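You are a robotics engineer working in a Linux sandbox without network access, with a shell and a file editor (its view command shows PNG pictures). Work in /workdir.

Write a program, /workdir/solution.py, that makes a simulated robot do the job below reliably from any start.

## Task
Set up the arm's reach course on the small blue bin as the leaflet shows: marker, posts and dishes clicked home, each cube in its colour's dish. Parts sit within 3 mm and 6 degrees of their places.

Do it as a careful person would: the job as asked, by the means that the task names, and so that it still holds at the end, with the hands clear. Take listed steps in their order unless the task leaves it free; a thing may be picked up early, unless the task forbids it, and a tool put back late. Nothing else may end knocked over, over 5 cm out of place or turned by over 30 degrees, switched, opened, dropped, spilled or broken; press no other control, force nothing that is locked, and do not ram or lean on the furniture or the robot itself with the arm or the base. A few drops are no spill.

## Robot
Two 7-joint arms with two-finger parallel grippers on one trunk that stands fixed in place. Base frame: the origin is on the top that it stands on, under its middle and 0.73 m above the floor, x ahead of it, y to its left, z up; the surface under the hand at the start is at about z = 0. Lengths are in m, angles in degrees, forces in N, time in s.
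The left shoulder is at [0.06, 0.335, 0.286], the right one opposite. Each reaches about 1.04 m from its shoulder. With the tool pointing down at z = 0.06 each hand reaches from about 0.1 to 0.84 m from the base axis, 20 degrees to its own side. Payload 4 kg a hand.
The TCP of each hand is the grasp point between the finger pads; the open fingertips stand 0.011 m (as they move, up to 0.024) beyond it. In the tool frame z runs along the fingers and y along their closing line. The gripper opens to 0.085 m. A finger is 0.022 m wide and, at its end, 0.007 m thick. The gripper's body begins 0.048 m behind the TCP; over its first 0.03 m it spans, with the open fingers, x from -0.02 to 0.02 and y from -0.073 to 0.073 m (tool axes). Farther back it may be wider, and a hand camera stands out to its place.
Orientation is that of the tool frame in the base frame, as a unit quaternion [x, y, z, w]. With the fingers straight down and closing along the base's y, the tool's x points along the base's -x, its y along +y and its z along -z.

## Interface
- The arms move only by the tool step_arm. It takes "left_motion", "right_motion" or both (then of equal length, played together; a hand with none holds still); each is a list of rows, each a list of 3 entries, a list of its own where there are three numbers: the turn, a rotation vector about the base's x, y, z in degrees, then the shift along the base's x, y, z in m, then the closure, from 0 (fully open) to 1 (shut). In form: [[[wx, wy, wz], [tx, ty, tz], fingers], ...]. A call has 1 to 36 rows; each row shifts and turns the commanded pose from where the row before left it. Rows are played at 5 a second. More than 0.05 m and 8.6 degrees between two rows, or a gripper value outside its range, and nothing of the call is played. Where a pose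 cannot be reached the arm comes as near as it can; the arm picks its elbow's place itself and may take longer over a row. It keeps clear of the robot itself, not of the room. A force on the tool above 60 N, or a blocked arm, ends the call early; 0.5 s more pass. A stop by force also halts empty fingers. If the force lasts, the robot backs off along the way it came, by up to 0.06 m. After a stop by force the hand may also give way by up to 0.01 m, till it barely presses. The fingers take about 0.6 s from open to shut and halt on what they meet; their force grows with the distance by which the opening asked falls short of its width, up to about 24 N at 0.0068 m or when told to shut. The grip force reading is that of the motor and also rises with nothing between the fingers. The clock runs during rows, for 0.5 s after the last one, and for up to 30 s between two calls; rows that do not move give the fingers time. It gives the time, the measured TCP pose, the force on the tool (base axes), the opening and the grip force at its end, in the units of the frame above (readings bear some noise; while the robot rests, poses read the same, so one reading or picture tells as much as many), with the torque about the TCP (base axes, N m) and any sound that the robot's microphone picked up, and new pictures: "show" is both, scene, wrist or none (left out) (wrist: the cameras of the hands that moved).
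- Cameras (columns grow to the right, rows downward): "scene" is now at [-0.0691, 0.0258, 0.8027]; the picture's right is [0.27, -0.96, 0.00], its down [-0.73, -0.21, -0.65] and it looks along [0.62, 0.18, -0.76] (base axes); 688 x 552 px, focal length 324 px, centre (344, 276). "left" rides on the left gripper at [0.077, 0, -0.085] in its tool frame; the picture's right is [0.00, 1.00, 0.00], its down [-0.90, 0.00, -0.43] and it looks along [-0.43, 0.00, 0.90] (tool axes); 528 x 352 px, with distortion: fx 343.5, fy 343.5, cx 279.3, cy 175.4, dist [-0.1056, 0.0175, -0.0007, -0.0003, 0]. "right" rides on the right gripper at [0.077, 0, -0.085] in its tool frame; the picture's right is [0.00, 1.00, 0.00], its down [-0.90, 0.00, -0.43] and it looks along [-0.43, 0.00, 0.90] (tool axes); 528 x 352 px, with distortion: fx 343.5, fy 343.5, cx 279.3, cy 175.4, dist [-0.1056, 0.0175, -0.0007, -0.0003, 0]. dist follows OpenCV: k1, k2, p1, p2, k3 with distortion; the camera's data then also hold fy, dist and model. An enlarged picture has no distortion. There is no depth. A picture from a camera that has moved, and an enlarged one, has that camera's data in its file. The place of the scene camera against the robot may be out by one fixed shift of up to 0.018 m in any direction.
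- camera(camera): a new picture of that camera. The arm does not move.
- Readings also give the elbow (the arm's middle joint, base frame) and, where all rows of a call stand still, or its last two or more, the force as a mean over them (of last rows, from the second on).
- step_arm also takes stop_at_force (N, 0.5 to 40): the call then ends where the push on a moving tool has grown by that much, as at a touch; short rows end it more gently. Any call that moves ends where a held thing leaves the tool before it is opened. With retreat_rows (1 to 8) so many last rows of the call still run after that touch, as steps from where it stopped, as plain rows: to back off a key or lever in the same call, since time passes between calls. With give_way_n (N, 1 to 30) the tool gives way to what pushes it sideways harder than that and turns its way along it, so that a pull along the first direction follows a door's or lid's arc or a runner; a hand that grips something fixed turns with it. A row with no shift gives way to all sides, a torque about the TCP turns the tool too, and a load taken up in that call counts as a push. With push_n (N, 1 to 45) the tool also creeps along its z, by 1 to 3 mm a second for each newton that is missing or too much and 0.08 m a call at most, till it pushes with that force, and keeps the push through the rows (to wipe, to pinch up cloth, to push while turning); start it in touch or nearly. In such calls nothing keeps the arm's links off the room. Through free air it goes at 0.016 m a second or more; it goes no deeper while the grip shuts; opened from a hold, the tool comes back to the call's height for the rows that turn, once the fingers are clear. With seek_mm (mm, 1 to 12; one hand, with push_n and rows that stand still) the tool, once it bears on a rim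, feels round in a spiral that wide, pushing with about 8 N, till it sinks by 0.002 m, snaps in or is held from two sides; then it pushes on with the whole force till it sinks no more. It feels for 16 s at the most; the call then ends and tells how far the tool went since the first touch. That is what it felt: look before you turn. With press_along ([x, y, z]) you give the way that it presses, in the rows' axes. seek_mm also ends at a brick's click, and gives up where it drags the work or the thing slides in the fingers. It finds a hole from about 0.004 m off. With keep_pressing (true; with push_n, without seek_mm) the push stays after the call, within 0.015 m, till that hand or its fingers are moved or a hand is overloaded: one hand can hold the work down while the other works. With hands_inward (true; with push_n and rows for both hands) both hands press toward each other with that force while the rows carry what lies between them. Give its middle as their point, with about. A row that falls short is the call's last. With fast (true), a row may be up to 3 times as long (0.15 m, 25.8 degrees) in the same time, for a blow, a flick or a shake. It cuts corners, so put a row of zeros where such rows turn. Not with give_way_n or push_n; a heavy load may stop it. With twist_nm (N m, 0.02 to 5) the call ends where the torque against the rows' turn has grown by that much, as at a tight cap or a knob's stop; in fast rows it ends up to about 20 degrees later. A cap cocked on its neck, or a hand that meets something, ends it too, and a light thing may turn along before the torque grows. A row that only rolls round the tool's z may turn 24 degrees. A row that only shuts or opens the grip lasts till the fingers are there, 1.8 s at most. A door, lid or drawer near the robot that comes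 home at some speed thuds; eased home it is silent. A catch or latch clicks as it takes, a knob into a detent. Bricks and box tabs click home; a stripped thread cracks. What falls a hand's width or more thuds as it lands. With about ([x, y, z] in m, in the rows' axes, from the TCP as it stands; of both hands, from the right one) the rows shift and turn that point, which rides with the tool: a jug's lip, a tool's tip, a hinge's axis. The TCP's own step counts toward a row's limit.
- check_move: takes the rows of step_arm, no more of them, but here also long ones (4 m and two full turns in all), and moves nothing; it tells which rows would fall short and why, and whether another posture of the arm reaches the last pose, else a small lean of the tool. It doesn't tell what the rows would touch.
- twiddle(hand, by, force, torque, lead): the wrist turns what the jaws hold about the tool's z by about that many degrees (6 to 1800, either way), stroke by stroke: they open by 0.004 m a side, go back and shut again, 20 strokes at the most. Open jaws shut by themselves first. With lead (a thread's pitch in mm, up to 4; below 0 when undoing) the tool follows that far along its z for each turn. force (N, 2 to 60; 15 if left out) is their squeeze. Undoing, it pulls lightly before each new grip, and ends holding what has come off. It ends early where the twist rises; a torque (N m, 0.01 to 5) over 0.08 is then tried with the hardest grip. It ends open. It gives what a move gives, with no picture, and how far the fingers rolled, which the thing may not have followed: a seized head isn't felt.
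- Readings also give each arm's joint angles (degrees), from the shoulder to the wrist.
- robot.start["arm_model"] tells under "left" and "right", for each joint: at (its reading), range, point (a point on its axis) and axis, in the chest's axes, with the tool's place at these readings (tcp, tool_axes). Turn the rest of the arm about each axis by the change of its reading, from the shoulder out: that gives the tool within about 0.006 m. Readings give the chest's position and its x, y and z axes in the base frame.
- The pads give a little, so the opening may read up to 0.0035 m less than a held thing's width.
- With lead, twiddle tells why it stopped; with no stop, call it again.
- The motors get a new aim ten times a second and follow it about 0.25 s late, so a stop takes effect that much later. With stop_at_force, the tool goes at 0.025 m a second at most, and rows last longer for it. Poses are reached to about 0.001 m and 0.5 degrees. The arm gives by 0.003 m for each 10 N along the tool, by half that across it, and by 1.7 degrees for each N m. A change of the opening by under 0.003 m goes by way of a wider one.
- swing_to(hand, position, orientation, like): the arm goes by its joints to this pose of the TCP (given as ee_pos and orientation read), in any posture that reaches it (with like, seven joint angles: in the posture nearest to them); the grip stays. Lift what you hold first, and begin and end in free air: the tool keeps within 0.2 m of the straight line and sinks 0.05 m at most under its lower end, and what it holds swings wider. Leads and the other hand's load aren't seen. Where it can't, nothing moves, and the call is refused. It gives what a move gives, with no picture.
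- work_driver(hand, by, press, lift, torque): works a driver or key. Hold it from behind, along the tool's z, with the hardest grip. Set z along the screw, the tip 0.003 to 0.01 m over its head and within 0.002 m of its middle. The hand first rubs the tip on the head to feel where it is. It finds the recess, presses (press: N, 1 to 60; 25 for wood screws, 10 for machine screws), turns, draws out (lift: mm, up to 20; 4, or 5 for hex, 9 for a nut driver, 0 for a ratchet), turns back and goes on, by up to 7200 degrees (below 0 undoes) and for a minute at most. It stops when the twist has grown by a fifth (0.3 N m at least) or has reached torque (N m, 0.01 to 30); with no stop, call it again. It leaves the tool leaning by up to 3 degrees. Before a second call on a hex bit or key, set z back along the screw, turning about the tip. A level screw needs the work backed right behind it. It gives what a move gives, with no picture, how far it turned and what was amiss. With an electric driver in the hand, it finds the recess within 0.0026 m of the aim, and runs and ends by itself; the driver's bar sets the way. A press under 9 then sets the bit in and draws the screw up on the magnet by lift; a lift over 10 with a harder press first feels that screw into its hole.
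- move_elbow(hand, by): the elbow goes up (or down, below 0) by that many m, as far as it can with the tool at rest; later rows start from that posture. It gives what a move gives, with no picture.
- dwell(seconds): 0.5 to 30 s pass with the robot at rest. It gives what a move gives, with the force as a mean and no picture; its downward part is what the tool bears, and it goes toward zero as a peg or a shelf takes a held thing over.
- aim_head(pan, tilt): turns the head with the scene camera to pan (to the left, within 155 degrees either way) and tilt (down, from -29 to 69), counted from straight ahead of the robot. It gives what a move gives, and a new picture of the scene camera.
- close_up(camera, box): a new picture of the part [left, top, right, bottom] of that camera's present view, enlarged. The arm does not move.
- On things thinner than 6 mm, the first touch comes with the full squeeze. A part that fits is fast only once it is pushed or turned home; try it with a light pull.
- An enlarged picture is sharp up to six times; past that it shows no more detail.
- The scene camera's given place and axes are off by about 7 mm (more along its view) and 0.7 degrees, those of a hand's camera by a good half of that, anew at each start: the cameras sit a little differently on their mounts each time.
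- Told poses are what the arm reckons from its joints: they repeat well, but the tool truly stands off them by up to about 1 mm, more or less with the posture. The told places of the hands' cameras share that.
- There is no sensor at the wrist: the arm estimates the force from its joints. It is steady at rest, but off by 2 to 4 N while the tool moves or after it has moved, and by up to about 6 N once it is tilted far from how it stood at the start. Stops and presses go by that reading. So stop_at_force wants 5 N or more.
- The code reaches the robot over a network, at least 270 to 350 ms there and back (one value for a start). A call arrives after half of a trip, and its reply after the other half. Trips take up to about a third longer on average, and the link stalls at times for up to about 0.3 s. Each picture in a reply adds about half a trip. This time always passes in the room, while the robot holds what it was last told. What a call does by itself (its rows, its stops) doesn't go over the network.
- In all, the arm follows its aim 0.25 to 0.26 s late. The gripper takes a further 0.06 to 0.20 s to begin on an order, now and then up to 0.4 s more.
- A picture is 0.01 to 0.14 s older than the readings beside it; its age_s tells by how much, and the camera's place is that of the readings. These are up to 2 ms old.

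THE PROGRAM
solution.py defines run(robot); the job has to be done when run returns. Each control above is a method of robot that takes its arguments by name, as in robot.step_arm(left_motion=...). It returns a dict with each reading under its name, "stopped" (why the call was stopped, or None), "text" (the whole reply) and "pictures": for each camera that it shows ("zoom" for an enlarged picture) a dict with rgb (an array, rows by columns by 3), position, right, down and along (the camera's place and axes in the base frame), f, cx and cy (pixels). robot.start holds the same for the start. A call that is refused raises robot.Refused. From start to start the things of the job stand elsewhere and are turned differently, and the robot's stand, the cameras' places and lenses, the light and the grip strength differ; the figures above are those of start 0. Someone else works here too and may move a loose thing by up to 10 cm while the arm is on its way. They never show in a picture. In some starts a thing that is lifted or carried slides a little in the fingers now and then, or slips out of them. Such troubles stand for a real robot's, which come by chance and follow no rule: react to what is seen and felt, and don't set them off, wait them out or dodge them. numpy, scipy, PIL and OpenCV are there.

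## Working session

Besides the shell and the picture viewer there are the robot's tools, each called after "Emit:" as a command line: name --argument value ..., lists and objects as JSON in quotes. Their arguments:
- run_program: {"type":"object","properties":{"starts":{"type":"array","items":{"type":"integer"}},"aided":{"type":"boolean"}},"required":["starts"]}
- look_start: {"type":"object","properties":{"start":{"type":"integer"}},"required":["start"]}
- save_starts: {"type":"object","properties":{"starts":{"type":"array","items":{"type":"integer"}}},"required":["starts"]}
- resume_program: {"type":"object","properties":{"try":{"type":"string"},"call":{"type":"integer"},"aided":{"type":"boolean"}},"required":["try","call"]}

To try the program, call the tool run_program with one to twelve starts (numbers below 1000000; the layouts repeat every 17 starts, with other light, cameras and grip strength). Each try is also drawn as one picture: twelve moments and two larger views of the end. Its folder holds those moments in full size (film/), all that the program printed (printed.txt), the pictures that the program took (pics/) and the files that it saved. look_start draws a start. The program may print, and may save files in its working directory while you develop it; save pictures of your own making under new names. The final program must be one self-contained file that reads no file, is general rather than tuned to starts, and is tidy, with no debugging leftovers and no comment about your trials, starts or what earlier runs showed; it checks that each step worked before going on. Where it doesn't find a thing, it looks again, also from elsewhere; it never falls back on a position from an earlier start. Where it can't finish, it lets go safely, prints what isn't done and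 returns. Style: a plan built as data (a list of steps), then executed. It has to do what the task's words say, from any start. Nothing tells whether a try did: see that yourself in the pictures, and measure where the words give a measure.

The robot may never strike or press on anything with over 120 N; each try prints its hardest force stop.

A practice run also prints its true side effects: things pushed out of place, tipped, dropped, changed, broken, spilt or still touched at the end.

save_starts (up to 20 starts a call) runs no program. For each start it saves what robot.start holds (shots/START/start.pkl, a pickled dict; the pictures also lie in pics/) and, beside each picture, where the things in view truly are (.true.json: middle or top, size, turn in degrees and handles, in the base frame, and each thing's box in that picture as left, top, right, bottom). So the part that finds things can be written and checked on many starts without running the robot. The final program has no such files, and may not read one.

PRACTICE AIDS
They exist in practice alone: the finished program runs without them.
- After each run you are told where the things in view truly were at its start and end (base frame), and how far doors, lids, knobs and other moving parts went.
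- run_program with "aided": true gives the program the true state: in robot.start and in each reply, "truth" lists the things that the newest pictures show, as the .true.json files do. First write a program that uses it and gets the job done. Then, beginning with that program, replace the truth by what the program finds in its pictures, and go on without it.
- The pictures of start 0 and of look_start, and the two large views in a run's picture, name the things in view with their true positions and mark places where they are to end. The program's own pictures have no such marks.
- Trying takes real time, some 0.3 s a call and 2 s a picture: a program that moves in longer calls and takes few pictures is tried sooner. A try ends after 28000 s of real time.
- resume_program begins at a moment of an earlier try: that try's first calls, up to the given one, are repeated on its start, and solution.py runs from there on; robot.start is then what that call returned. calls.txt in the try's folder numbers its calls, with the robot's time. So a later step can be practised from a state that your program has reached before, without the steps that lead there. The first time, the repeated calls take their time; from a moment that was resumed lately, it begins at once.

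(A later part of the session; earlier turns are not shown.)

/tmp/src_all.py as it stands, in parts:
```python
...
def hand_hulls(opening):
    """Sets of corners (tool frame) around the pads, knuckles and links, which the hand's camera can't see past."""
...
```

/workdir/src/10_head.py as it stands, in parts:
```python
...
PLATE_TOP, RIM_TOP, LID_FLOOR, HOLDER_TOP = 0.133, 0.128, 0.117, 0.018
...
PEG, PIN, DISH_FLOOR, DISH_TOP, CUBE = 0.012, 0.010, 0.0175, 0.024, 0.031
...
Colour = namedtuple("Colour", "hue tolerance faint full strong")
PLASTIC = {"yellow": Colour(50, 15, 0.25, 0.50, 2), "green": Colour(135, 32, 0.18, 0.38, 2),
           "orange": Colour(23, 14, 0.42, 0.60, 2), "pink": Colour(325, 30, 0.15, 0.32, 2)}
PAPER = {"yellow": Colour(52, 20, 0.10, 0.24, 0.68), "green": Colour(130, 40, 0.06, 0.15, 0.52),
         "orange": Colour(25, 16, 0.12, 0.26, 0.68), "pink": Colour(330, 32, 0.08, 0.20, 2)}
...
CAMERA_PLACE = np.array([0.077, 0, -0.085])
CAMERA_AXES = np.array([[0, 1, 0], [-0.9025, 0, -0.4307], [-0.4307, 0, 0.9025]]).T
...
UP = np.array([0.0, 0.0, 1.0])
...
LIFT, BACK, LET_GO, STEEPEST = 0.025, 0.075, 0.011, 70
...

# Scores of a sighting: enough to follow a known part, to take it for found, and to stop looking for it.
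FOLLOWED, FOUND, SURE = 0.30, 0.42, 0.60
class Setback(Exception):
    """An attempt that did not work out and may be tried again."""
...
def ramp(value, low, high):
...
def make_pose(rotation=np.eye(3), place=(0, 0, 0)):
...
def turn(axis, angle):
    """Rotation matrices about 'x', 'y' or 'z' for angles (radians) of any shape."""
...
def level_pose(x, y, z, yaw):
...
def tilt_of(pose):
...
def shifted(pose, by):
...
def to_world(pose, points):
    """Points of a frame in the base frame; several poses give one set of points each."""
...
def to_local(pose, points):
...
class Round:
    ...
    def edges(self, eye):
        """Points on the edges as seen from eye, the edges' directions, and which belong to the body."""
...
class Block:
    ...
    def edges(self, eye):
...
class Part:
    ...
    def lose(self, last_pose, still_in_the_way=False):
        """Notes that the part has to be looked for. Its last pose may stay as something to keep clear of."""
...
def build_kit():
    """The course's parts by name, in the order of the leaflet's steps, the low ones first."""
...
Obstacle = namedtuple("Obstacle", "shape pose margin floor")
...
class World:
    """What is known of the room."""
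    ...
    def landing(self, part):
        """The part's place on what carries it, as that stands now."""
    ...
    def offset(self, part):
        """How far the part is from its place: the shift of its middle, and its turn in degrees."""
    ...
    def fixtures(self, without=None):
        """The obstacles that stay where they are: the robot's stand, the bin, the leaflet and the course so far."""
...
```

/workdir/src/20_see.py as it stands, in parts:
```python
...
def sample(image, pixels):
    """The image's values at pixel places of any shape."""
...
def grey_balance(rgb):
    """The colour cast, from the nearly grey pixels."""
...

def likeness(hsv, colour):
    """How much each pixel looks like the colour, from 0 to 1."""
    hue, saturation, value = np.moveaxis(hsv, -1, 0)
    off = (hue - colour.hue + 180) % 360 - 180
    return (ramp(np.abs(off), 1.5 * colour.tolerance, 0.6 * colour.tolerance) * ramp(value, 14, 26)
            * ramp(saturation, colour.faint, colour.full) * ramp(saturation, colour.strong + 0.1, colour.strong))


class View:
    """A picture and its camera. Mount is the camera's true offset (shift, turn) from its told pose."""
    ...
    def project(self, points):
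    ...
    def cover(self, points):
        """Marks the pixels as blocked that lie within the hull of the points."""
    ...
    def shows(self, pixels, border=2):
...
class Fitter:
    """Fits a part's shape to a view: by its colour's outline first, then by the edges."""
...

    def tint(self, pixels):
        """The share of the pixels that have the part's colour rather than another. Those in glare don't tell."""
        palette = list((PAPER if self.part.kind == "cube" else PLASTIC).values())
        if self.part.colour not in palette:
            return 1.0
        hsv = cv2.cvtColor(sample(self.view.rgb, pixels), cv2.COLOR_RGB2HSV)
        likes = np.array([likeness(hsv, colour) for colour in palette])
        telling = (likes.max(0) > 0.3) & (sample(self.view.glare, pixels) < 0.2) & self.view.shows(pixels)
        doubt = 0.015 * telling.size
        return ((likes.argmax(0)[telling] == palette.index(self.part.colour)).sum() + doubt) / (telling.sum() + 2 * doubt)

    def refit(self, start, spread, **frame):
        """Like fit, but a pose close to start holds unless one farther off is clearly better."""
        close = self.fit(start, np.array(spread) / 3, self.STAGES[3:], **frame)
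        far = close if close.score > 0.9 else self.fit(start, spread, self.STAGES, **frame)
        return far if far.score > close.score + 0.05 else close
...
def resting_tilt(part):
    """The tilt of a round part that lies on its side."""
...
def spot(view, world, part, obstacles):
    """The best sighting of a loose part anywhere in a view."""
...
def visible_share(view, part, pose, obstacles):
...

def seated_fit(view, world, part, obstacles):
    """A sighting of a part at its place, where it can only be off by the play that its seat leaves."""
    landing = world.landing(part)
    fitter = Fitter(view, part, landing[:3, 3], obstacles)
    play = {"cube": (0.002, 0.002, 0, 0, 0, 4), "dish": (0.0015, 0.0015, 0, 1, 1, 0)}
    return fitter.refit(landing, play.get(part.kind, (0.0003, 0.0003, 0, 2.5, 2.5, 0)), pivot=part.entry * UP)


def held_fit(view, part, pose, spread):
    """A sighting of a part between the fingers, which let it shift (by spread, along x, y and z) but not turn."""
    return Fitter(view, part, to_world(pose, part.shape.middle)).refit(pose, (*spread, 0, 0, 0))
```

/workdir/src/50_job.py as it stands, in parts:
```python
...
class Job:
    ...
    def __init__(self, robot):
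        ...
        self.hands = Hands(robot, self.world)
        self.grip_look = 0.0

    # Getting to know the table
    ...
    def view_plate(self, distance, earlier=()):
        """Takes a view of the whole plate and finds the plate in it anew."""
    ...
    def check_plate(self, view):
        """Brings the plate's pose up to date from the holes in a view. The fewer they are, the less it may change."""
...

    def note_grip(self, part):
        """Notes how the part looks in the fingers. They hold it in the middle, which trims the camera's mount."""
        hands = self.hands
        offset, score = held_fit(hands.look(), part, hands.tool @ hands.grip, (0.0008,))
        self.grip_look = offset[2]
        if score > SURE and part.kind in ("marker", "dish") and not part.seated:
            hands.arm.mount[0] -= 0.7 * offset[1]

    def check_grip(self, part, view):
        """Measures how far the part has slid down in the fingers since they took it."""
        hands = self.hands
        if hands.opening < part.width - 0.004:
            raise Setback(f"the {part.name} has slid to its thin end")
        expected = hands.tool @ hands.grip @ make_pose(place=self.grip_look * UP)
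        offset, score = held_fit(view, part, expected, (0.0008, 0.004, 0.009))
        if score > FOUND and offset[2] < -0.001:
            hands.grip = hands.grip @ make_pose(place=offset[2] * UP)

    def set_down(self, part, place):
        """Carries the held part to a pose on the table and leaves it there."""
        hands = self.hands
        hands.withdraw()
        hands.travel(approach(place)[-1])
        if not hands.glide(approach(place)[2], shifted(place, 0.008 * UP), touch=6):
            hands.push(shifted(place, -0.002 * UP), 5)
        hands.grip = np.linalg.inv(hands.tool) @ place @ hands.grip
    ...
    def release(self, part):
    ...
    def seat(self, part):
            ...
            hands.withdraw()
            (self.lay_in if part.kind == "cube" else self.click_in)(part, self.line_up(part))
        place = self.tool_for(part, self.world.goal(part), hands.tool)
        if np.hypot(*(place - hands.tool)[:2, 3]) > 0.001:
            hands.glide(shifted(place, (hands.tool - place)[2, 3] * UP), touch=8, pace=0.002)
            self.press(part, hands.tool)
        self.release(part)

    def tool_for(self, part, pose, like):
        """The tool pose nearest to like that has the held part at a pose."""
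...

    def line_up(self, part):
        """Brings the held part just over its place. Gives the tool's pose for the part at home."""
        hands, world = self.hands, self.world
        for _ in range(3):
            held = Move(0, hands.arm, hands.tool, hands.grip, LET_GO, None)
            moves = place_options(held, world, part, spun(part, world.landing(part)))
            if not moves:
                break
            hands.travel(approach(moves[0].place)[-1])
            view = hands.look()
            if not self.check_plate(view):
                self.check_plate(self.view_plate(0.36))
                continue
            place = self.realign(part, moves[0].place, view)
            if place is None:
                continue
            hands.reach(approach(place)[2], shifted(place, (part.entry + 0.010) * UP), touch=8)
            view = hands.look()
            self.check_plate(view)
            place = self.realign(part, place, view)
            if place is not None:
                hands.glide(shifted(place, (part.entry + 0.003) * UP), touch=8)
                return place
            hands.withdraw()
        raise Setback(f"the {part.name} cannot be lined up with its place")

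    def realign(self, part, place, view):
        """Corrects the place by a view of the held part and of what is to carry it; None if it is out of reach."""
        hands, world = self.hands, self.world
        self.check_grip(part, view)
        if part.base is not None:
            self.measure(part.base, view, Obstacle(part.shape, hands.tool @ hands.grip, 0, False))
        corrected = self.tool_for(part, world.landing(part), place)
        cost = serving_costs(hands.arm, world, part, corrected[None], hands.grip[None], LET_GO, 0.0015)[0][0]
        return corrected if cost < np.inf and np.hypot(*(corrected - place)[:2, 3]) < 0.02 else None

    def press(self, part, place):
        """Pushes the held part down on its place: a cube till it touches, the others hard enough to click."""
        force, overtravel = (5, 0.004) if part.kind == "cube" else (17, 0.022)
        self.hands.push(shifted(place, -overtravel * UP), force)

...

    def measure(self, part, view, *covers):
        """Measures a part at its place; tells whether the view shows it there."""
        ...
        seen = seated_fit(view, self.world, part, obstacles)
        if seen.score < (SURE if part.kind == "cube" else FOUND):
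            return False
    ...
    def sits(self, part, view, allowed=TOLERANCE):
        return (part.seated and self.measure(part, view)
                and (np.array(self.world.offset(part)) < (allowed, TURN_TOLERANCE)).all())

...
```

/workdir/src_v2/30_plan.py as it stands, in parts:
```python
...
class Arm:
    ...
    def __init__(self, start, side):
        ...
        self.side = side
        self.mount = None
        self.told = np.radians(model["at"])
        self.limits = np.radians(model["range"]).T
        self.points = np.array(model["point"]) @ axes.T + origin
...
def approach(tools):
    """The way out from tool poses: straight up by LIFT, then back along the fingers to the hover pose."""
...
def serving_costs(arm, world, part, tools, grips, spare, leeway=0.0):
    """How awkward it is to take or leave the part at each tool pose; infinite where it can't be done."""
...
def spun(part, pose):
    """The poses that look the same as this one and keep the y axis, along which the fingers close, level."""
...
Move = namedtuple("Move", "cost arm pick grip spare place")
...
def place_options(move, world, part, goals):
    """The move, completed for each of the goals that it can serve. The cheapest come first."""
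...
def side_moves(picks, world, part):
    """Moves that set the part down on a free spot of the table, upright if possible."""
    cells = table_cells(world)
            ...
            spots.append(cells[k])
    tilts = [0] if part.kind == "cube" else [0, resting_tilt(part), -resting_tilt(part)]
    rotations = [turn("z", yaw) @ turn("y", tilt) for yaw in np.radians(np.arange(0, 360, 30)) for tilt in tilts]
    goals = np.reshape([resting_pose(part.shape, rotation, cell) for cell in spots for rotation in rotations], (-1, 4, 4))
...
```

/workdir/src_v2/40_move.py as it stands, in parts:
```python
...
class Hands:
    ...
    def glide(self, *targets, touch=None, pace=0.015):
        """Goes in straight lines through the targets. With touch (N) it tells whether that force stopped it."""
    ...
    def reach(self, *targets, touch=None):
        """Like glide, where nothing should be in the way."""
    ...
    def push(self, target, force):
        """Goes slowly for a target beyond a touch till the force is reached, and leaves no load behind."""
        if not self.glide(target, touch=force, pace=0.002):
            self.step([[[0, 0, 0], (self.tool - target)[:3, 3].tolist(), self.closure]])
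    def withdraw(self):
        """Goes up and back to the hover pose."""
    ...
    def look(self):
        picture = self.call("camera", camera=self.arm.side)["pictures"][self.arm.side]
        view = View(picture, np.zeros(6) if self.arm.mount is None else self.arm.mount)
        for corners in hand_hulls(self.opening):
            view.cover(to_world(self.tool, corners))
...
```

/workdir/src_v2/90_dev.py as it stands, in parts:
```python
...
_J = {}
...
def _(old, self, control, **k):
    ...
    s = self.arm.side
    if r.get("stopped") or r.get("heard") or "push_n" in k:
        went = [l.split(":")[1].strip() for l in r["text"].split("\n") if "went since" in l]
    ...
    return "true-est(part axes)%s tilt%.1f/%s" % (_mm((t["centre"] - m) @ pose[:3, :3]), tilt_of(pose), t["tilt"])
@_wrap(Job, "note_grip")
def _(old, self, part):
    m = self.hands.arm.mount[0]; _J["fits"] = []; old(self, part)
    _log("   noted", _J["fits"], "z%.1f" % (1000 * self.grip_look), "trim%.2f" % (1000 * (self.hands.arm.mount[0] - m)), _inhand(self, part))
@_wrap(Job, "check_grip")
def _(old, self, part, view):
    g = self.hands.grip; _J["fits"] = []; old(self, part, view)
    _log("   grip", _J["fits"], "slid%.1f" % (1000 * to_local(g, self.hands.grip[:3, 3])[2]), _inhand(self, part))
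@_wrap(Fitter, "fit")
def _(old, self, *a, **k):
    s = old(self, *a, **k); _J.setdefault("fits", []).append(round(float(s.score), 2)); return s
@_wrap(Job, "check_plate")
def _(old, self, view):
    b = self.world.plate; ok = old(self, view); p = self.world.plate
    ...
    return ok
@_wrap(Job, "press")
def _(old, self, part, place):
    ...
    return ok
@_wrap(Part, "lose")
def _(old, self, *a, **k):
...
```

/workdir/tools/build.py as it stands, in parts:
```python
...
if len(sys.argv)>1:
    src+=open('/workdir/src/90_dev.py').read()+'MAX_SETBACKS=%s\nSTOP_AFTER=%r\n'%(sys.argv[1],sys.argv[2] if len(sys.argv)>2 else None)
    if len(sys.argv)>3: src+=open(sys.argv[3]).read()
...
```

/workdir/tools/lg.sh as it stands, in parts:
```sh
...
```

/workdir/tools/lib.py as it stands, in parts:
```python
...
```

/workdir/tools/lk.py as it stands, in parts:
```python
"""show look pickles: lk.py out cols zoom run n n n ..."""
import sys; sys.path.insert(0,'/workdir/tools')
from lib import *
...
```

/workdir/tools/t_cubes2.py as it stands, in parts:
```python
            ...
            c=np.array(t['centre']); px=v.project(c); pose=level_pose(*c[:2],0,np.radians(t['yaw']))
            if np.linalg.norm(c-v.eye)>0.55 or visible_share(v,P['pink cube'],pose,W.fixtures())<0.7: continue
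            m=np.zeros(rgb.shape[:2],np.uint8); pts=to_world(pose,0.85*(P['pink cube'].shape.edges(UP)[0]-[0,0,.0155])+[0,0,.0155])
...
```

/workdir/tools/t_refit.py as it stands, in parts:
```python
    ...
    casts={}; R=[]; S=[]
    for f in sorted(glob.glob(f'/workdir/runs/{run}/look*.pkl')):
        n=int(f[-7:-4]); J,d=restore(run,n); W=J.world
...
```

```bash
cd /workdir && cat > tools/t_cubes3.py <<'E'
import sys; sys.path.insert(0,'/workdir/tools')
from lk import *
W=World(build_kit()); P=W.parts
for run in sys.argv[1:]:
    res={}; casts={}
    for f in sorted(glob.glob(f'/workdir/runs/{run}/look*.pkl')):
        n=int(f[-7:-4]); d=pickle.load(open(f,'rb'))
        rgb=d['pic']['rgb']=cv2.imdecode(d['pic']['png'],1); own=grey_balance(rgb); c=casts.setdefault(d.get('side'),[]); c.append(own); med=np.median(c,0)
        if d['mount'] is None: continue
        cubes=[t for t in d['truth'] or [] if t['name'].endswith('cube') and t['centre'][2]<0.02]
        if not cubes: continue
        vs=[View(d['pic'],d['mount'],k) for k in (own,med,np.clip(own,med-0.025,med+0.025),np.ones(3))]; v=vs[0]
        for c in hand_hulls(d.get('opening',0.085)): v.cover(to_world(d['tool'],c))
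        W.plate=d['plate']; W.leaflet=d['leaflet']
        for t in cubes:
            c=np.array(t['centre']); px=v.project(c); pose=level_pose(*c[:2],0,np.radians(t['yaw']))
            if np.linalg.norm(c-v.eye)>0.55 or visible_share(v,P['pink cube'],pose,W.fixtures())<0.7: continue
            m=np.zeros(rgb.shape[:2],np.uint8); pts=to_world(pose,0.85*(P['pink cube'].shape.edges(UP)[0]-[0,0,.0155])+[0,0,.0155])
            cv2.fillConvexPoly(m,cv2.convexHull(np.int32(v.project(pts).round())),1); m=(m>0)&(v.free>0)&(v.glare<0.2)
            row=[n]
            for u in vs:
                h,s,val=u.hsv[m].T; hh=(h+90)%360-90; ok=(s>0.18)&(val>25)&(hh<180)
                row.append(np.median(hh[ok]) if ok.sum()>10 else np.nan)
            res.setdefault(tuple(np.round(c[:2],2)),[]).append(row)
    print(run)
    for k,r in sorted(res.items(),key=lambda kv:np.nanmedian(np.array(kv[1])[:,2])):
        r=np.array(r)
        if len(r)>1 and 10<np.nanmedian(r[:,2])<80: print('  n%2d'%len(r),' | '.join('%3.0f %3.0f %3.0f'%(np.nanmin(r[:,k]),np.nanmedian(r[:,k]),np.nanmax(r[:,k])) for k in (1,2,3,4)))
E
export OMP_NUM_THREADS=1; (python3 tools/t_cubes3.py 010_start0 010_start6 009_start2 009_start6 > /tmp/o1 2>&1 &  python3 tools/t_cubes3.py 010_start1 010_start12 009_start12 > /tmp/o2 2>&1; wait); cat /tmp/o1 /tmp/o2
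```

```text
010_start0
  n10  18  26  32 |  24  28  30 |  23  27  30 |  22  27  29
  n 3  48  48  50 |  47  47  49 |  48  48  50 |  47  47  49
  n 9  39  46  52 |  41  48  50 |  40  46  52 |  40  49  51
  n 8  44  52  53 |  43  50  51 |  44  52  53 |  42  51  52
010_start6
  n12  -6  31  33 |  29  31  33 |  22  31  33 |  26  29  30
  n15  11  45  49 |  43  45  47 |  38  45  49 |  39  42  44
009_start2
  n22  23  29  32 |  24  30  32 |  24  29  32 |  25  31  33
  n11  46  52  55 |  47  51  53 |  48  52  53 |  50  55  59
009_start6
  n 5  -8  30  31 |  29  31  32 |  23  30  31 |  26  28  29
  n 3  14  42  47 |  45  45  46 |  40  43  47 |  42  42  43
010_start1
  n18  24  25  29 |  25  26  29 |  24  25  29 |  21  24  27
  n14  42  48  64 |  44  49  58 |  44  48  54 |  47  55  58
010_start12
  n 5  25  25  32 |  25  25  32 |  25  25  32 |  22  22  30
  n13  51  56  62 |  53  57  62 |  51  57  62 |  70  78  89
009_start12
  n15  25  28  32 |  25  29  32 |  25  28  32 |  22  28  31
  n15  44  53  58 |  45  54  61 |  44  53  58 |  51  75  93
```

```bash
cd /workdir && python3 - <<'E'
p='src/20_see.py'; s=open(p).read()
def rep(a,b,cnt=1):
    global s
    assert s.count(a)==cnt,(a,s.count(a)); s=s.replace(a,b)
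a=s.index('    def tint(self, pixels):'); b=s.index('    def refit(')
s=s[:a]+'''    def tint(self, pixels):
        """How clearly the pixels have the part's hue rather than another of the kit. Those in glare don't tell."""
        colour, palette = self.part.colour, (PAPER if self.part.kind == "cube" else PLASTIC).values()
        if colour not in palette:
            return 1.0
        hsv = cv2.cvtColor(sample(self.view.rgb, pixels), cv2.COLOR_RGB2HSV)
        telling = (np.any([likeness(hsv, other) > 0.3 for other in palette], 0)
                   & (sample(self.view.glare, pixels) < 0.2) & self.view.shows(pixels))
        if not telling.any():
            return 0.5
        off = {other: np.median(hue_gap(hsv[telling][:, 0], other)) for other in palette}
        lead = -off.pop(colour) + min(off.values())
        return 0.5 + np.clip(lead / 20, -0.5, 0.5) * ramp(telling.mean(), 0.005, 0.04)

'''+s[b:]
rep('''def likeness(hsv, colour):''','''def hue_gap(hue, colour):
    return np.abs((hue - colour.hue + 180) % 360 - 180)


def likeness(hsv, colour):''')
rep('''    off = (hue - colour.hue + 180) % 360 - 180
    return (ramp(np.abs(off), 1.5''','''    return (ramp(hue_gap(hue, colour), 1.5''')
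open(p,'w').write(s)
p='src/10_head.py'; s=open(p).read()
rep('"yellow": Colour(52, 20,','"yellow": Colour(49, 22,')
open(p,'w').write(s)
E
export OMP_NUM_THREADS=1; time (python3 tools/t_refit.py 010_start0 010_start6 > /tmp/o1 2>&1 &  python3 tools/t_refit.py 010_start1 010_start12 > /tmp/o2 2>&1; wait); cat /tmp/o1 /tmp/o2; cat tools/t_spot.py
```

```text
010_start0 follow 84 near err rms 1.16 seated 71
   f 12 yellow cube s0.00 tint0.00 err1.7 d0.43
   f 104 yellow cube s0.00 tint0.00 err0.8 d0.23
   f 105 yellow cube s0.00 tint0.00 err0.7 d0.16
010_start6 follow 78 near err rms 1.11 seated 79
   f 10 yellow cube s0.00 tint0.00 err2.4 d0.38
   s 28 s0.94 tilt2.2/0 share0.74 yellow post
010_start1 follow 114 near err rms 0.98 seated 46
010_start12 follow 59 near err rms 0.85 seated 61
   s 67 s0.79 tilt3.3/0 share0.52 orange post
import sys; sys.path.insert(0,'/workdir/tools')
from lib import *
for nm,p,T in hand_pics():
    if not any(a in nm for a in sys.argv[1:]): continue
    s=int(nm.split('start')[1].split('/')[0]) if 'start' in nm else int(nm[1:].replace('left','').replace('right',''))
    A=layout(s)+list(T)
    W=World(build_kit()); pl=[t for t in A if t['name']=='peg plate'][0]
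    W.plate=level_pose(*pl['centre'][:2],PLATE_TOP,np.radians(pl['yaw']))
    v=View(p); t0=time.time()
    L,sc=find_leaflet(v); out='%s leaf %.2f'%(nm,sc)
    for t in A:
        if 'leaflet' in t['name']:
            W.leaflet=level_pose(*t['centre'][:2],0,np.radians(t['yaw']))@make_pose(place=(0,-0.0965,0))
    if sc>1.0 and W.leaflet is not None: out+=' e%s %.1f'%(np.round(1000*to_local(W.leaflet,L[:3,3])[:2]),np.degrees(wrap(yaw_of(L)-yaw_of(W.leaflet))))
    if W.leaflet is None and sc>1.2: W.leaflet=L
    for part in [W.holder]+list(W.parts.values()):
        s_=spot(v,W,part,W.fixtures(part))
        if s_.score>0.15:
            m=to_world(s_.pose,[0,0,part.shape.height/2]); c=truth_of(A,part)
            e=min([np.linalg.norm(m-t['centre']) for t in c]+[1])
            out+=' | %s %d%s%s'%(''.join(w[:2] for w in part.name.split()),100*s_.score,' X%d'%(e*1000) if e>0.013 else '',' L' if tilt_of(s_.pose)>20 else '')
            if part is W.holder and s_.score>0.4: part.pose=s_.pose
    print(out,'(%.1fs)'%(time.time()-t0))
real	0m44.056s
user	1m22.583s
sys	0m3.816s
```

```bash
cd /workdir && cat > tools/t_spot2.py <<'E'
import sys; sys.path.insert(0,'/workdir/tools')
from lk import *
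from collections import defaultdict
def views(run):
    if run.startswith('008'):
        for f in sorted(glob.glob(f'/workdir/runs/{run}/v?.pkl')):
            p,t=pickle.load(open(f,'rb')); yield f[-6:-4],p,t,None,0.085,None
    else:
        for f in sorted(glob.glob(f'/workdir/runs/{run}/look*.pkl'))[:17]:
            d=pickle.load(open(f,'rb')); d['pic']['rgb']=cv2.imdecode(d['pic']['png'],1)
            if d['mount'] is not None and not d['held']: yield f[-7:-4],d['pic'],d['truth'],d['mount'],d.get('opening',0.085),d['tool']
for run in sys.argv[1:]:
    s=int(run.split('start')[1]); res=defaultdict(list); casts=[]; t0=time.time(); nv=0
    for nm,p,T,mount,op,tool in views(run):
        nv+=1; A=layout(s)+list(T); W=World(build_kit()); pl=[t for t in A if t['name']=='peg plate'][0]
        W.plate=level_pose(*pl['centre'][:2],PLATE_TOP,np.radians(pl['yaw']))
        for t in A:
            if 'leaflet' in t['name']: W.leaflet=level_pose(*t['centre'][:2],0,np.radians(t['yaw']))@make_pose(place=(0,-0.0965,0))
        casts.append(grey_balance(p['rgb'])); v=View(p,np.zeros(6) if mount is None else mount,np.median(casts,0))
        if tool is None: tool=v.told@np.linalg.inv(make_pose(CAMERA_AXES,CAMERA_PLACE))
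        for c in hand_hulls(op): v.cover(to_world(tool,c))
        for part in [W.holder]+list(W.parts.values()):
            s_=spot(v,W,part,W.fixtures(part))
            if s_.score>FOUND:
                if part is W.holder: part.pose=s_.pose; continue
                m=to_world(s_.pose,[0,0,part.shape.height/2]); c=truth_of(A,part); t=min(c,key=lambda t:np.linalg.norm(m-t['centre'])) if c else None
                ok=t is not None and np.linalg.norm(m-t['centre'])<0.016
                res[(part.kind,*np.round(t['centre'][:2],2)) if ok else ('FALSE',nm,part.name,*m.round(2))].append((part.name[0],int(100*s_.score)))
    print(run,'%.1fs/view'%((time.time()-t0)/max(nv,1)),'found',sum(k[0]!='FALSE' for k in res),'best',sorted(max(x[1] for x in r) for k,r in res.items() if k[0]!='FALSE')[:4])
    for k,r in res.items():
        if k[0]=='FALSE' or len({x[0] for x in r})>1: print('    ',*k,r)
E
export OMP_NUM_THREADS=1; time (python3 tools/t_spot2.py 010_start0 010_start6 009_start2 008_start19 008_start20 008_start21 > /tmp/o1 2>&1 &  python3 tools/t_spot2.py 010_start1 010_start12 008_start22 008_start24 008_start25 > /tmp/o2 2>&1; wait); cat /tmp/o1 /tmp/o2
```

```text
010_start0 3.7s/view found 13 best [76, 76, 81, 87]
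     FALSE 009 pink cube 0.42 0.16 0.03 [('p', 42)]
010_start6 3.6s/view found 13 best [80, 85, 85, 86]
     FALSE 007 start marker 0.7 0.47 0.02 [('s', 53)]
     FALSE 007 yellow post 0.7 0.46 0.01 [('y', 43)]
     FALSE 010 start marker 0.7 0.47 0.02 [('s', 52)]
     FALSE 012 start marker 0.96 0.31 0.02 [('s', 57)]
     FALSE 013 pink cube 0.45 0.07 0.03 [('p', 52)]
     FALSE 016 start marker 0.83 0.32 0.02 [('s', 44)]
     FALSE 016 pink dish 0.89 0.35 0.02 [('p', 46)]
009_start2 3.2s/view found 14 best [75, 81, 82, 84]
     FALSE 009 pink cube 0.5 0.17 0.02 [('p', 59)]
     FALSE 013 yellow post 0.89 0.29 0.02 [('y', 48)]
     FALSE 014 green cube 0.49 0.1 0.02 [('g', 49)]
008_start19 4.2s/view found 13 best [57, 74, 76, 79]
     FALSE v2 start marker 0.98 0.64 0.02 [('s', 50)]
008_start20 5.3s/view found 13 best [66, 69, 71, 75]
     FALSE v1 green post 0.48 0.27 0.01 [('g', 46)]
     FALSE v1 pink cube 0.31 -0.12 0.02 [('p', 48)]
     FALSE v3 start marker 0.14 0.39 0.02 [('s', 42)]
     FALSE v3 pink post 0.07 0.22 0.05 [('p', 75)]
     FALSE v3 yellow cube 0.18 0.36 0.02 [('y', 43)]
     FALSE v4 start marker 0.09 0.4 0.02 [('s', 73)]
     FALSE v4 yellow post -0.13 0.16 0.01 [('y', 56)]
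     FALSE v4 green post -0.14 0.21 0.03 [('g', 44)]
     FALSE v4 yellow cube -0.11 0.16 0.02 [('y', 60)]
     FALSE v4 orange cube -0.2 0.17 0.02 [('o', 62)]
     FALSE v4 pink cube -0.22 0.2 0.02 [('p', 63)]
008_start21 0.0s/view found 0 best []
010_start1 3.6s/view found 13 best [76, 80, 84, 85]
     FALSE 011 orange cube 0.4 0.15 0.02 [('o', 47)]
     FALSE 016 green cube 0.52 0.04 0.02 [('g', 52)]
010_start12 3.0s/view found 14 best [57, 74, 81, 85]
008_start22 4.7s/view found 13 best [69, 73, 77, 80]
     FALSE v0 pink cube 0.39 0.18 0.03 [('p', 46)]
     FALSE v4 pink cube 0.39 0.17 0.03 [('p', 67)]
008_start24 4.3s/view found 13 best [58, 61, 66, 69]
     FALSE v1 pink cube 0.4 0.18 0.02 [('p', 67)]
     FALSE v2 start marker 0.65 0.37 0.02 [('s', 66)]
     FALSE v3 start marker 0.65 0.37 0.02 [('s', 74)]
     FALSE v4 start marker -0.03 0.4 0.02 [('s', 53)]
008_start25 4.9s/view found 13 best [63, 73, 77, 77]
     FALSE v1 pink cube 0.4 -0.0 0.02 [('p', 56)]
     FALSE v2 pink post 0.61 0.41 0.05 [('p', 71)]
     FALSE v3 start marker 0.66 0.48 0.02 [('s', 54)]
     FALSE v3 pink post 0.6 0.42 0.05 [('p', 42)]
     FALSE v4 green post 0.49 0.75 0.01 [('g', 42)]
     FALSE v4 orange post 0.45 0.74 0.01 [('o', 63)]
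     FALSE v4 yellow dish 0.19 0.55 0.02 [('y', 63)]
     FALSE v4 yellow cube 0.38 0.59 0.02 [('y', 48)]
     FALSE v4 green cube 0.39 0.63 0.02 [('g', 54)]
     FALSE v4 orange cube 0.36 0.62 0.02 [('o', 55)]
     FALSE v4 pink cube 0.45 0.79 0.02 [('p', 51)]
real	2m26.595s
user	4m17.347s
sys	0m0.345s
```

```bash
cd /workdir && cat > /tmp/t.py <<'E'
import sys; sys.path.insert(0,'/workdir/tools')
from lk import *
ims=[]
for run,v,pt in [(24,2,(.65,.37,.02)),(24,3,(.65,.37,.02)),(20,3,(.07,.22,.05)),(20,4,(.09,.4,.02)),(25,2,(.61,.41,.05)),(25,3,(.66,.48,.02))]:
    p,t=pickle.load(open(f'runs/008_start{run}/v{v}.pkl','rb')); V=View(p); x,y=V.project(np.array(pt)).astype(int)
    im=cv2.copyMakeBorder(p['rgb'][...,::-1].copy(),60,60,60,60,0); ims.append(cv2.resize(im[y:y+120,x:x+120],(260,260)))
cv2.imwrite('view/a.png',np.hstack(ims))
E
python3 /tmp/t.py
```

```text
(no output)
```

View /workdir/view/a.png

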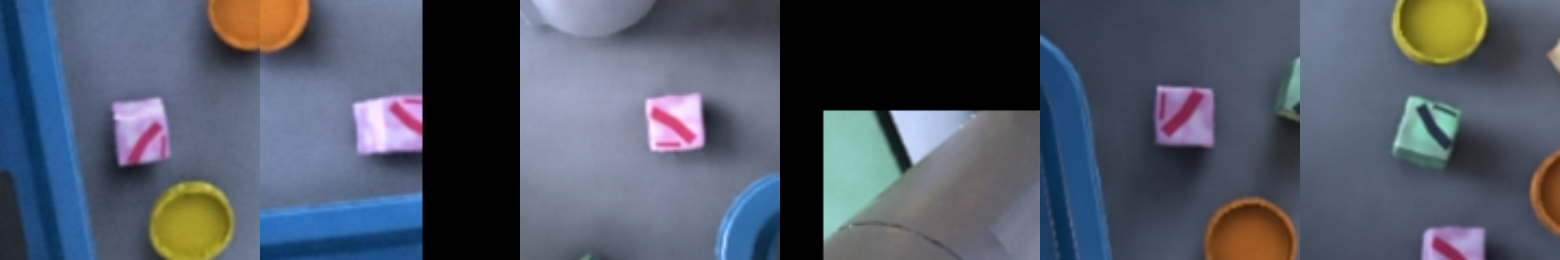

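```bash
cd /workdir && tools/lg.sh 010_start1 ' 790.4' 22 200 | cut -c1-200; OMP_NUM_THREADS=1 python3 tools/lk.py view/a.png 3 1 010_start1 94 95 96 97 98 99; OMP_NUM_THREADS=1 python3 - <<'E'
import sys; sys.path.insert(0,'tools')
from lk import *
for n in (94,95,96,97,98,99):
    d=load('010_start1',n); print(n,d['held'],round(d['opening'],4),[(t['centre'],t['tilt']) for t in d['truth'] if t['name'].endswith('dish') and (t['tilt']>3 or t['centre'][2]<0.1 or t['centre'][2]>.21)])
E
```

```text
 790.4    #325 {'push_n': 24} None heard None ['[0.0034,0.0006,-0.0045]'] F [-3.4,6.5,6.8] w 0.0521
[095] 790.4    plate False 1 [0.0,0.0,0.0] 0.00 z0.1330
 805.6    #327 {'push_n': 30} r8 SANK heard None ['[-0.0033,0.0072,-0.0102]'] F [-1.0,-0.1,0.8] w 0.0521
[096] 805.6    plate False 0 [0.0,0.0,0.0] 0.00 z0.1330
 805.6 !! SETBACK the pink dish does not click in
 825.3  move pink dish left lean0 cost0.2 spare16 
[097] 828.0    LOST pink dish score0.30
 828.0    aim REPLAN s0.51 at[0.681,0.415,0.012] err[0.1,-0.1,0.0] tilt180.0/180 moved [16.5,9.2,-14.0]
 828.0    LOST pink dish score0.51
 828.0 !! SETBACK the pink dish cannot be reached
[098][099][100][101][102][103][104][105][106][107][108][109][110][111][112][113][114][115][116][117][118][119][120] 943.6 !! SETBACK the pink dish was not found
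[121][122][123] 955.1    LOST pink dish score0.55
 955.1 !! SETBACK the pink dish cannot be reached
[124][125][126][127][128][129][130][131][132][133][134][135][136][137][138][139][140][141][142][143][144][145][146]1067.0 !! SETBACK the pink dish was not found
1067.0 == put in the yellow cube #445 cpu60
1067.0  move yellow cube left lean30 cost1.4 spare16 
[147]1071.5    aim ok s1.00 at[0.93,0.322,0.016] err[-0.7,0.8,-0.5] tilt0.0/0 dyaw0 moved [-0.9,1.1,0.0]
[148]1075.8    aim ok s1.00 at[0.931,0.322,0.016] err[-0.2,1.0,-0.5] tilt0.0/0 dyaw1 moved [0.5,0.2,0.0]
1080.3    closed 0.0307 23.2 [-1.2,3.1,-0.5]
[149]1080.3    noted [0.62] z0.7 trim0.00 t-e[0.7,-0.2,0.5] tilt0.0/0
[150]1087.5    plate True 9 [-6.8,-13.0,-0.0] 3.57 z0.1330
1087.5    grip [0.8,0.85,0.83] slid0.0 t-e[1.6,0.4,-0.6] tilt0.4/0
94 pink dish 0.0531 [([0.52, 0.265, 0.234], 0)]
95 pink dish 0.0521 [([0.522, 0.26, 0.161], 101)]
96 pink dish 0.0521 [([0.521, 0.272, 0.159], 145)]
97 None 0.0693 [([0.681, 0.415, 0.012], 180)]
98 None 0.0805 [([0.681, 0.415, 0.012], 180)]
99 None 0.0805 [([0.681, 0.415, 0.012], 180)]
```

View /workdir/view/a.png

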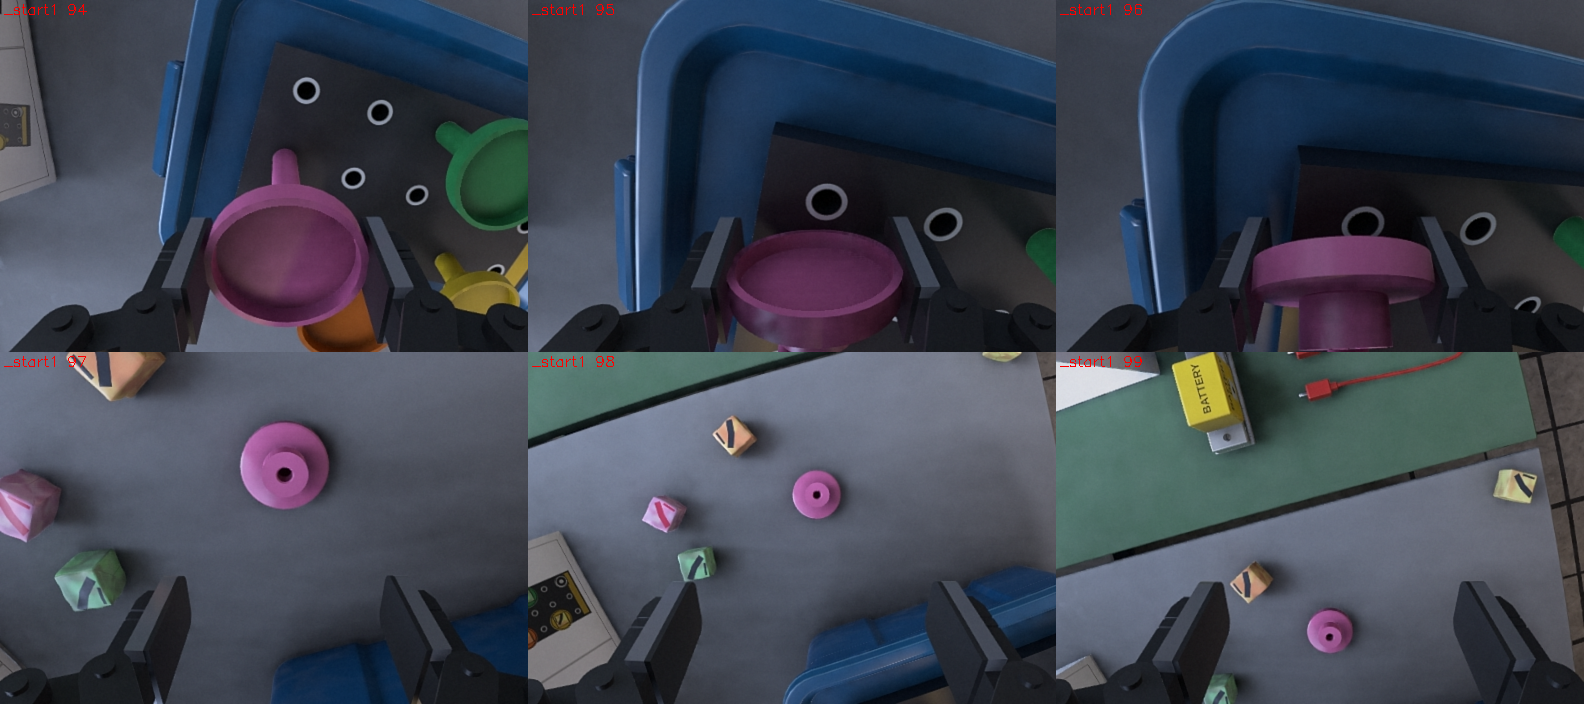

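```bash
cd /workdir && python3 - <<'E'
def rep(a,b,cnt=1):
    global s
    assert s.count(a)==cnt,(a,s.count(a)); s=s.replace(a,b)
def between(a,b,new):
    global s
    i=s.index(a); j=s.index(b,i) if b else len(s); s=s[:i]+new+s[j:]

p='src/10_head.py'; s=open(p).read()
rep('''# Scores of a sighting''','''# Forces (N) that feel for a seat, that click a part home and that overcome a stiff catch.
FEEL, CLICK, STIFF = 6, 17, 27

# Where a part is tried around its aim while it meets the rim of its seat: a honeycomb, from the middle outward.
NUDGES = sorted((0.0015 * np.array([i + j / 2, 0.866 * j]) for i in range(-2, 3) for j in range(-2, 3) if abs(i + j) <= 2),
                key=lambda nudge: np.hypot(nudge[0], 1.1 * nudge[1]))

# Scores of a sighting''')
open(p,'w').write(s)

p='src/20_see.py'; s=open(p).read()
between('def seated_fit',None,'''def seated_fit(view, world, part, obstacles):
    """A sighting of a part at its place, where it can only be off by the play that its seat leaves."""
    start = world.landing(part)
    fitter = Fitter(view, part, start[:3, 3], obstacles)
    if part.pegged:
        return fitter.refit(start, (0.0003, 0.0003, 0, 2.5, 2.5, 0), pivot=PEG * UP)
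    start = shifted(start, np.clip((part.pose - start)[:3, 3], -0.005, 0.005) * (1, 1, 0))
    if part.kind == "dish":
        return fitter.refit(start, (0.002, 0.002, 0, 1.5, 1.5, 0), pivot=PIN * UP)
    flat = fitter.refit(start, (0.002, 0.002, 0, 0, 0, 4))
    perched = flat if flat.score > 0.7 else fitter.refit(shifted(start, 0.003 * UP), (0.004, 0.004, 0.002, 8, 8, 6))
    return perched if perched.score > flat.score + 0.15 else flat


def held_fit(view, part, pose, spread):
    """A sighting of a held part. Spread counts across the fingers' closing line, along it, and upward."""
    axes = turn("z", np.arctan2(-pose[0, 1], pose[1, 1]))
    return Fitter(view, part, to_world(pose, part.shape.middle)).refit(pose, spread, axes=axes)
''')
open(p,'w').write(s)

p='src/30_plan.py'; s=open(p).read()
rep('''        self.mount = None
''','''        self.mount = None
        self.casts = []
''')
rep('''    tilts = [0] if part.kind == "cube" else [0, resting_tilt(part), -resting_tilt(part)]
''','''    tilts = np.radians({"cube": [0], "dish": [0, 40, -40, 70, -70]}.get(part.kind, [0, 90, -90]))
''')
rep('''"""Moves that set the part down on a free spot of the table, upright if possible."""''','''"""Moves that set the part down on a free spot of the table, as upright as possible. A dish on edge falls on its hub."""''')
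open(p,'w').write(s)

p='src/40_move.py'; s=open(p).read()
rep('''        view = View(picture, np.zeros(6) if self.arm.mount is None else self.arm.mount)
''','''        self.arm.casts.append(grey_balance(picture["rgb"]))
        view = View(picture, np.zeros(6) if self.arm.mount is None else self.arm.mount, np.median(self.arm.casts, 0))
''')
rep('''touch=force, pace=0.002):''','''touch=force, pace=0.002 if force > FEEL else 0.001):''')
open(p,'w').write(s)

p='src/50_job.py'; s=open(p).read()
rep('''        self.grip_look = 0.0
''','')
between('    def note_grip','    def set_down','''    def note_grip(self, part):
        """Measures where the part sits in the fingers before it is lifted, and makes sure of its colour."""
        hands = self.hands
        seen = held_fit(hands.look(), part, hands.tool @ hands.grip, (0.003, 0.002, 0, 0, 0, 0))
        if seen.tint < 0.3:
            hands.held = None
            part.ruled_out.append(part.middle)
            part.lose(part.pose)
            raise Setback(f"what the fingers took is not the {part.name}")
        if seen.score > 0.5:
            hands.grip = np.linalg.inv(hands.tool) @ seen.pose

    def slide(self, part):
        """How far the part has slid down in the fingers since they took it."""
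        hands = self.hands
        pose = hands.tool @ hands.grip
        seen = held_fit(hands.look(), part, pose, (0, 0.001, 0.004, 0, 10 * (part.kind == "dish"), 0))
        if tilt_of(np.linalg.inv(pose) @ seen.pose) > 8 or seen.score < 0.2:
            raise Setback(f"the {part.name} has turned in the fingers")
        return np.clip((pose - seen.pose)[2, 3], 0, 0.01) * (seen.score > FOUND)

''')
rep('''hands.push(shifted(place, -0.002 * UP), 5)''','''hands.push(shifted(place, -0.002 * UP), FEEL)''')
rep('''            (self.lay_in if part.kind == "cube" else self.click_in)(part, self.line_up(part))
''','''            self.put_in(part, self.line_up(part))
''')
rep('''            self.press(part, hands.tool)
        self.release(part)''','''            hands.push(shifted(hands.tool, -0.012 * UP), FEEL if part.kind == "cube" else CLICK)
        self.release(part)''')
between('    def line_up','    def measure','''    def line_up(self, part):
        """Brings the held part just over its place. Gives the tool's pose for the part at home."""
        hands, world = self.hands, self.world
        for _ in range(3):
            held = Move(0, hands.arm, hands.tool, hands.grip, LET_GO, None)
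            moves = place_options(held, world, part, spun(part, world.landing(part)))
            if not moves:
                break
            hands.travel(approach(moves[0].place)[-1])
            view = hands.look()
            if not self.check_plate(view):
                self.check_plate(self.view_plate(0.36))
                continue
            if part.base is not None:
                self.measure(part.base, view, Obstacle(part.shape, hands.tool @ hands.grip, 0, False), least=0.8)
            place = self.realign(part, moves[0].place)
            if place is None:
                continue
            hands.reach(approach(place)[2], shifted(place, (part.entry + 0.010) * UP), touch=8)
            self.check_plate(hands.look())
            place = self.realign(part, place)
            if place is not None:
                return place
            hands.withdraw()
        raise Setback(f"the {part.name} cannot be lined up with its place")

    def realign(self, part, place):
        """Corrects the place by what is now known of the course; None if it is out of reach from here."""
        hands, world = self.hands, self.world
        if hands.opening < part.width - 0.004:
            raise Setback(f"the {part.name} has slid to its thin end")
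        corrected = self.tool_for(part, world.landing(part), place)
        cost = serving_costs(hands.arm, world, part, corrected[None], hands.grip[None], LET_GO, 0.0015)[0][0]
        return corrected if cost < np.inf and np.hypot(*(corrected - place)[:2, 3]) < 0.02 else None

    def put_in(self, part, place):
        """Lowers the part into its seat and clicks it home. While it meets the rim, it is lifted and tried anew."""
        hands = self.hands
        sideways = np.array([np.cross(place[:3, 1], UP), place[:3, 1]]) * (1, 1, 0)
        rim, entered = part.entry, part.entry - 0.003
        for nudge in NUDGES:
            aim = shifted(place, nudge @ sideways)
            over = shifted(aim, (rim + 0.004) * UP)
            hands.glide(shifted(hands.tool, max((over - hands.tool)[2, 3], 0) * UP), over, touch=12)
            hands.push(shifted(aim, -0.012 * UP), CLICK if part.pegged else FEEL)
            height = (hands.tool - aim)[2, 3]
            rim = max(rim, height)
            if not part.seated and (height < entered or height - self.slide(part) < entered):
                self.press_home(part, aim)
            if part.seated:
                hands.grip = np.linalg.inv(shifted(aim, (hands.tool - aim)[2, 3] * UP)) @ place @ hands.grip
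                return
        raise Setback(f"the {part.name} does not go into its seat")

    def press_home(self, part, place):
        """Presses a part that has entered its seat till it is heard to click. A cube just lies there."""
        part.seated = part.kind == "cube"
        for force in (CLICK, STIFF):
            if not part.seated:
                self.hands.push(shifted(place, -0.016 * UP), force)

''')
rep('''    def measure(self, part, view, *covers):''','''    def measure(self, part, view, *covers, least=FOUND):''')
rep('''if seen.score < (SURE if part.kind == "cube" else FOUND):''','''if seen.score < least:''')
rep('''        return (part.seated and self.measure(part, view)
''','''        return (part.seated and self.measure(part, view, least=SURE if part.kind == "cube" else FOUND)
''')
open(p,'w').write(s)

p='src/90_dev.py'; s=open(p).read()
between('@_wrap(Job, "note_grip")','@_wrap(Job, "check_plate")','''@_wrap(Job, "note_grip")
def _(old, self, part):
    g = self.hands.grip; _J["fits"] = []; old(self, part)
    _log("   noted", _J["fits"], _mm(to_local(g, self.hands.grip[:3, 3])), _inhand(self, part))
@_wrap(Job, "slide")
def _(old, self, part):
    _J["fits"] = []; s = old(self, part)
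    _log("   slide", _J["fits"], "slid%.1f" % (1000 * s), _inhand(self, part))
    return s
@_wrap(Fitter, "fit")
def _(old, self, *a, **k):
    s = old(self, *a, **k); _J.setdefault("fits", []).append(round(float(s.score), 2)); return s
''')
between('@_wrap(Job, "press")','@_wrap(Part, "lose")','''@_wrap(Hands, "push")
def _(old, self, target, force):
    part = self.held; before = self.tool; old(self, target, force)
    if part is not None and self.tool[2, 3] > 0.12:
        _log("   pushed", force, "SNAP" if part.seated else "-", "before", _mm((before - target)[:2, 3]), "vs landing", _mm((self.tool @ self.grip)[:3, 3] - self.world.landing(part)[:3, 3]), "" if self.state["stopped"] else "nostop")
@_wrap(Job, "measure")
def _(old, self, part, view, *c, **k):
    _J["fits"] = []; ok = old(self, part, view, *c, **k)
    _log("   base" if c else "   sits", part.name, ok, _J["fits"], np.round(np.array(self.world.offset(part)) * [1000, 1], 1).tolist() if part.pose is not None else None, _truth(part, part.pose))
    return ok
''')
rep('''if r.get("stopped") or r.get("heard") or "push_n" in k:''','''if (r.get("stopped") and k.get("stop_at_force") not in (FEEL, CLICK, STIFF)) or r.get("heard") not in (None, "snap"):''')
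open(p,'w').write(s)
E
cat tools/t_plan.py; cat tools/t_absent.py
```

```text
import sys; sys.path.insert(0,'/workdir/tools')
from t_why import *
for s in map(int,sys.argv[1:]):
    J,k=setup(s); W=J.world; H=J.hands; out='%d:'%s; t0=time.time()
    W.table_spots += [*to_world(W.plate, [(x * 0.08, y * 0.14, 0) for x in (-1, 1) for y in (-1, 1)]), *(arm.shoulder for arm in H.arms)]
    for p in W.parts.values():
        if p.pose is not None:
          try:
            m=J.choose_move(p)
            if m.arm is not H.arm:
                H.state={**H.state,H.arm.side+'_joint angles':np.degrees(H.arm.inverse(H.arm.parking[None])[0][0])}; H.select(m.arm); m.arm.mount=np.zeros(6)
            a=np.degrees(np.arctan2(m.grip[0,2],-m.grip[2,2]))
            o=' %s%s a%d c%.1f%s'%(''.join(w[:1] for w in p.name.split()),'' if m.arm.side=='left' else '(R)',round(a),m.cost,' SIDE%s'%m.place[:2,3].round(2) if m.place is not None else '')
            hand=np.concatenate([finger_balls(p.width+m.spare),body_balls(p.width+m.spare)])
            q1=m.arm.inverse(approach(m.pick)[-1:])[0][0]
            r1=find_route(m.arm,W.obstacles()+[LOW_AIR],hand,H.joints(),q1,[])
            pl_=[m] if m.place is not None else place_options(m,W,p,spun(p,W.goal(p)))
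            q2=m.arm.inverse(approach(pl_[0].place)[-1:])[0][0]
            r2=find_route(m.arm,W.obstacles(p)+[LOW_AIR],np.concatenate([hand,load_balls(p,m.grip)]),q1,q2,[])
            o+=' r%s%s'%tuple('X' if x is None else len(x)-1 for x in(r1,r2))
            H.state={**H.state,m.arm.side+'_joint angles':np.degrees(q2)}
            if m.cost>2.5 or 'X' in o or 'R' in o or m.spare!=0.016: out+=o+' sp%d |'%(m.spare*1000)
          except Setback as e: out+=' !!'+str(e)
        p.pose=W.goal(p); p.home=True
    print(out,'%.0fs'%(time.time()-t0),flush=True)
"""scores of seated_fit where the part is absent; and notice() replay for phantoms"""
import sys; sys.path.insert(0,'/workdir/tools')
from lk import *
for run in sys.argv[1:]:
    out={}
    for f in sorted(glob.glob(f'/workdir/runs/{run}/look*.pkl'))[:90]:
        n=int(f[-7:-4]); J,d=restore(run,n); W=J.world; v=d['view']
        if d['mount'] is None or d['held']: continue
        for q in W.parts.values():
            if q.home: q.pose=W.goal(q)
        for q in W.parts.values():
            if not q.home and (q.base is None or q.base.home) and q.pose is not None and np.linalg.norm(q.pose[:3,3]-W.goal(q)[:3,3])>0.05 and np.linalg.norm(W.goal(q)[:3,3]-v.eye)<0.35:
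                ob=W.things(without=q)
                if visible_share(v,q,W.landing(q),ob)>0.4: out.setdefault(q.name,[]).append(round(float(seated_fit(v,W,q,ob).score),2))
    print(run,{k:max(a) for k,a in out.items()})
```

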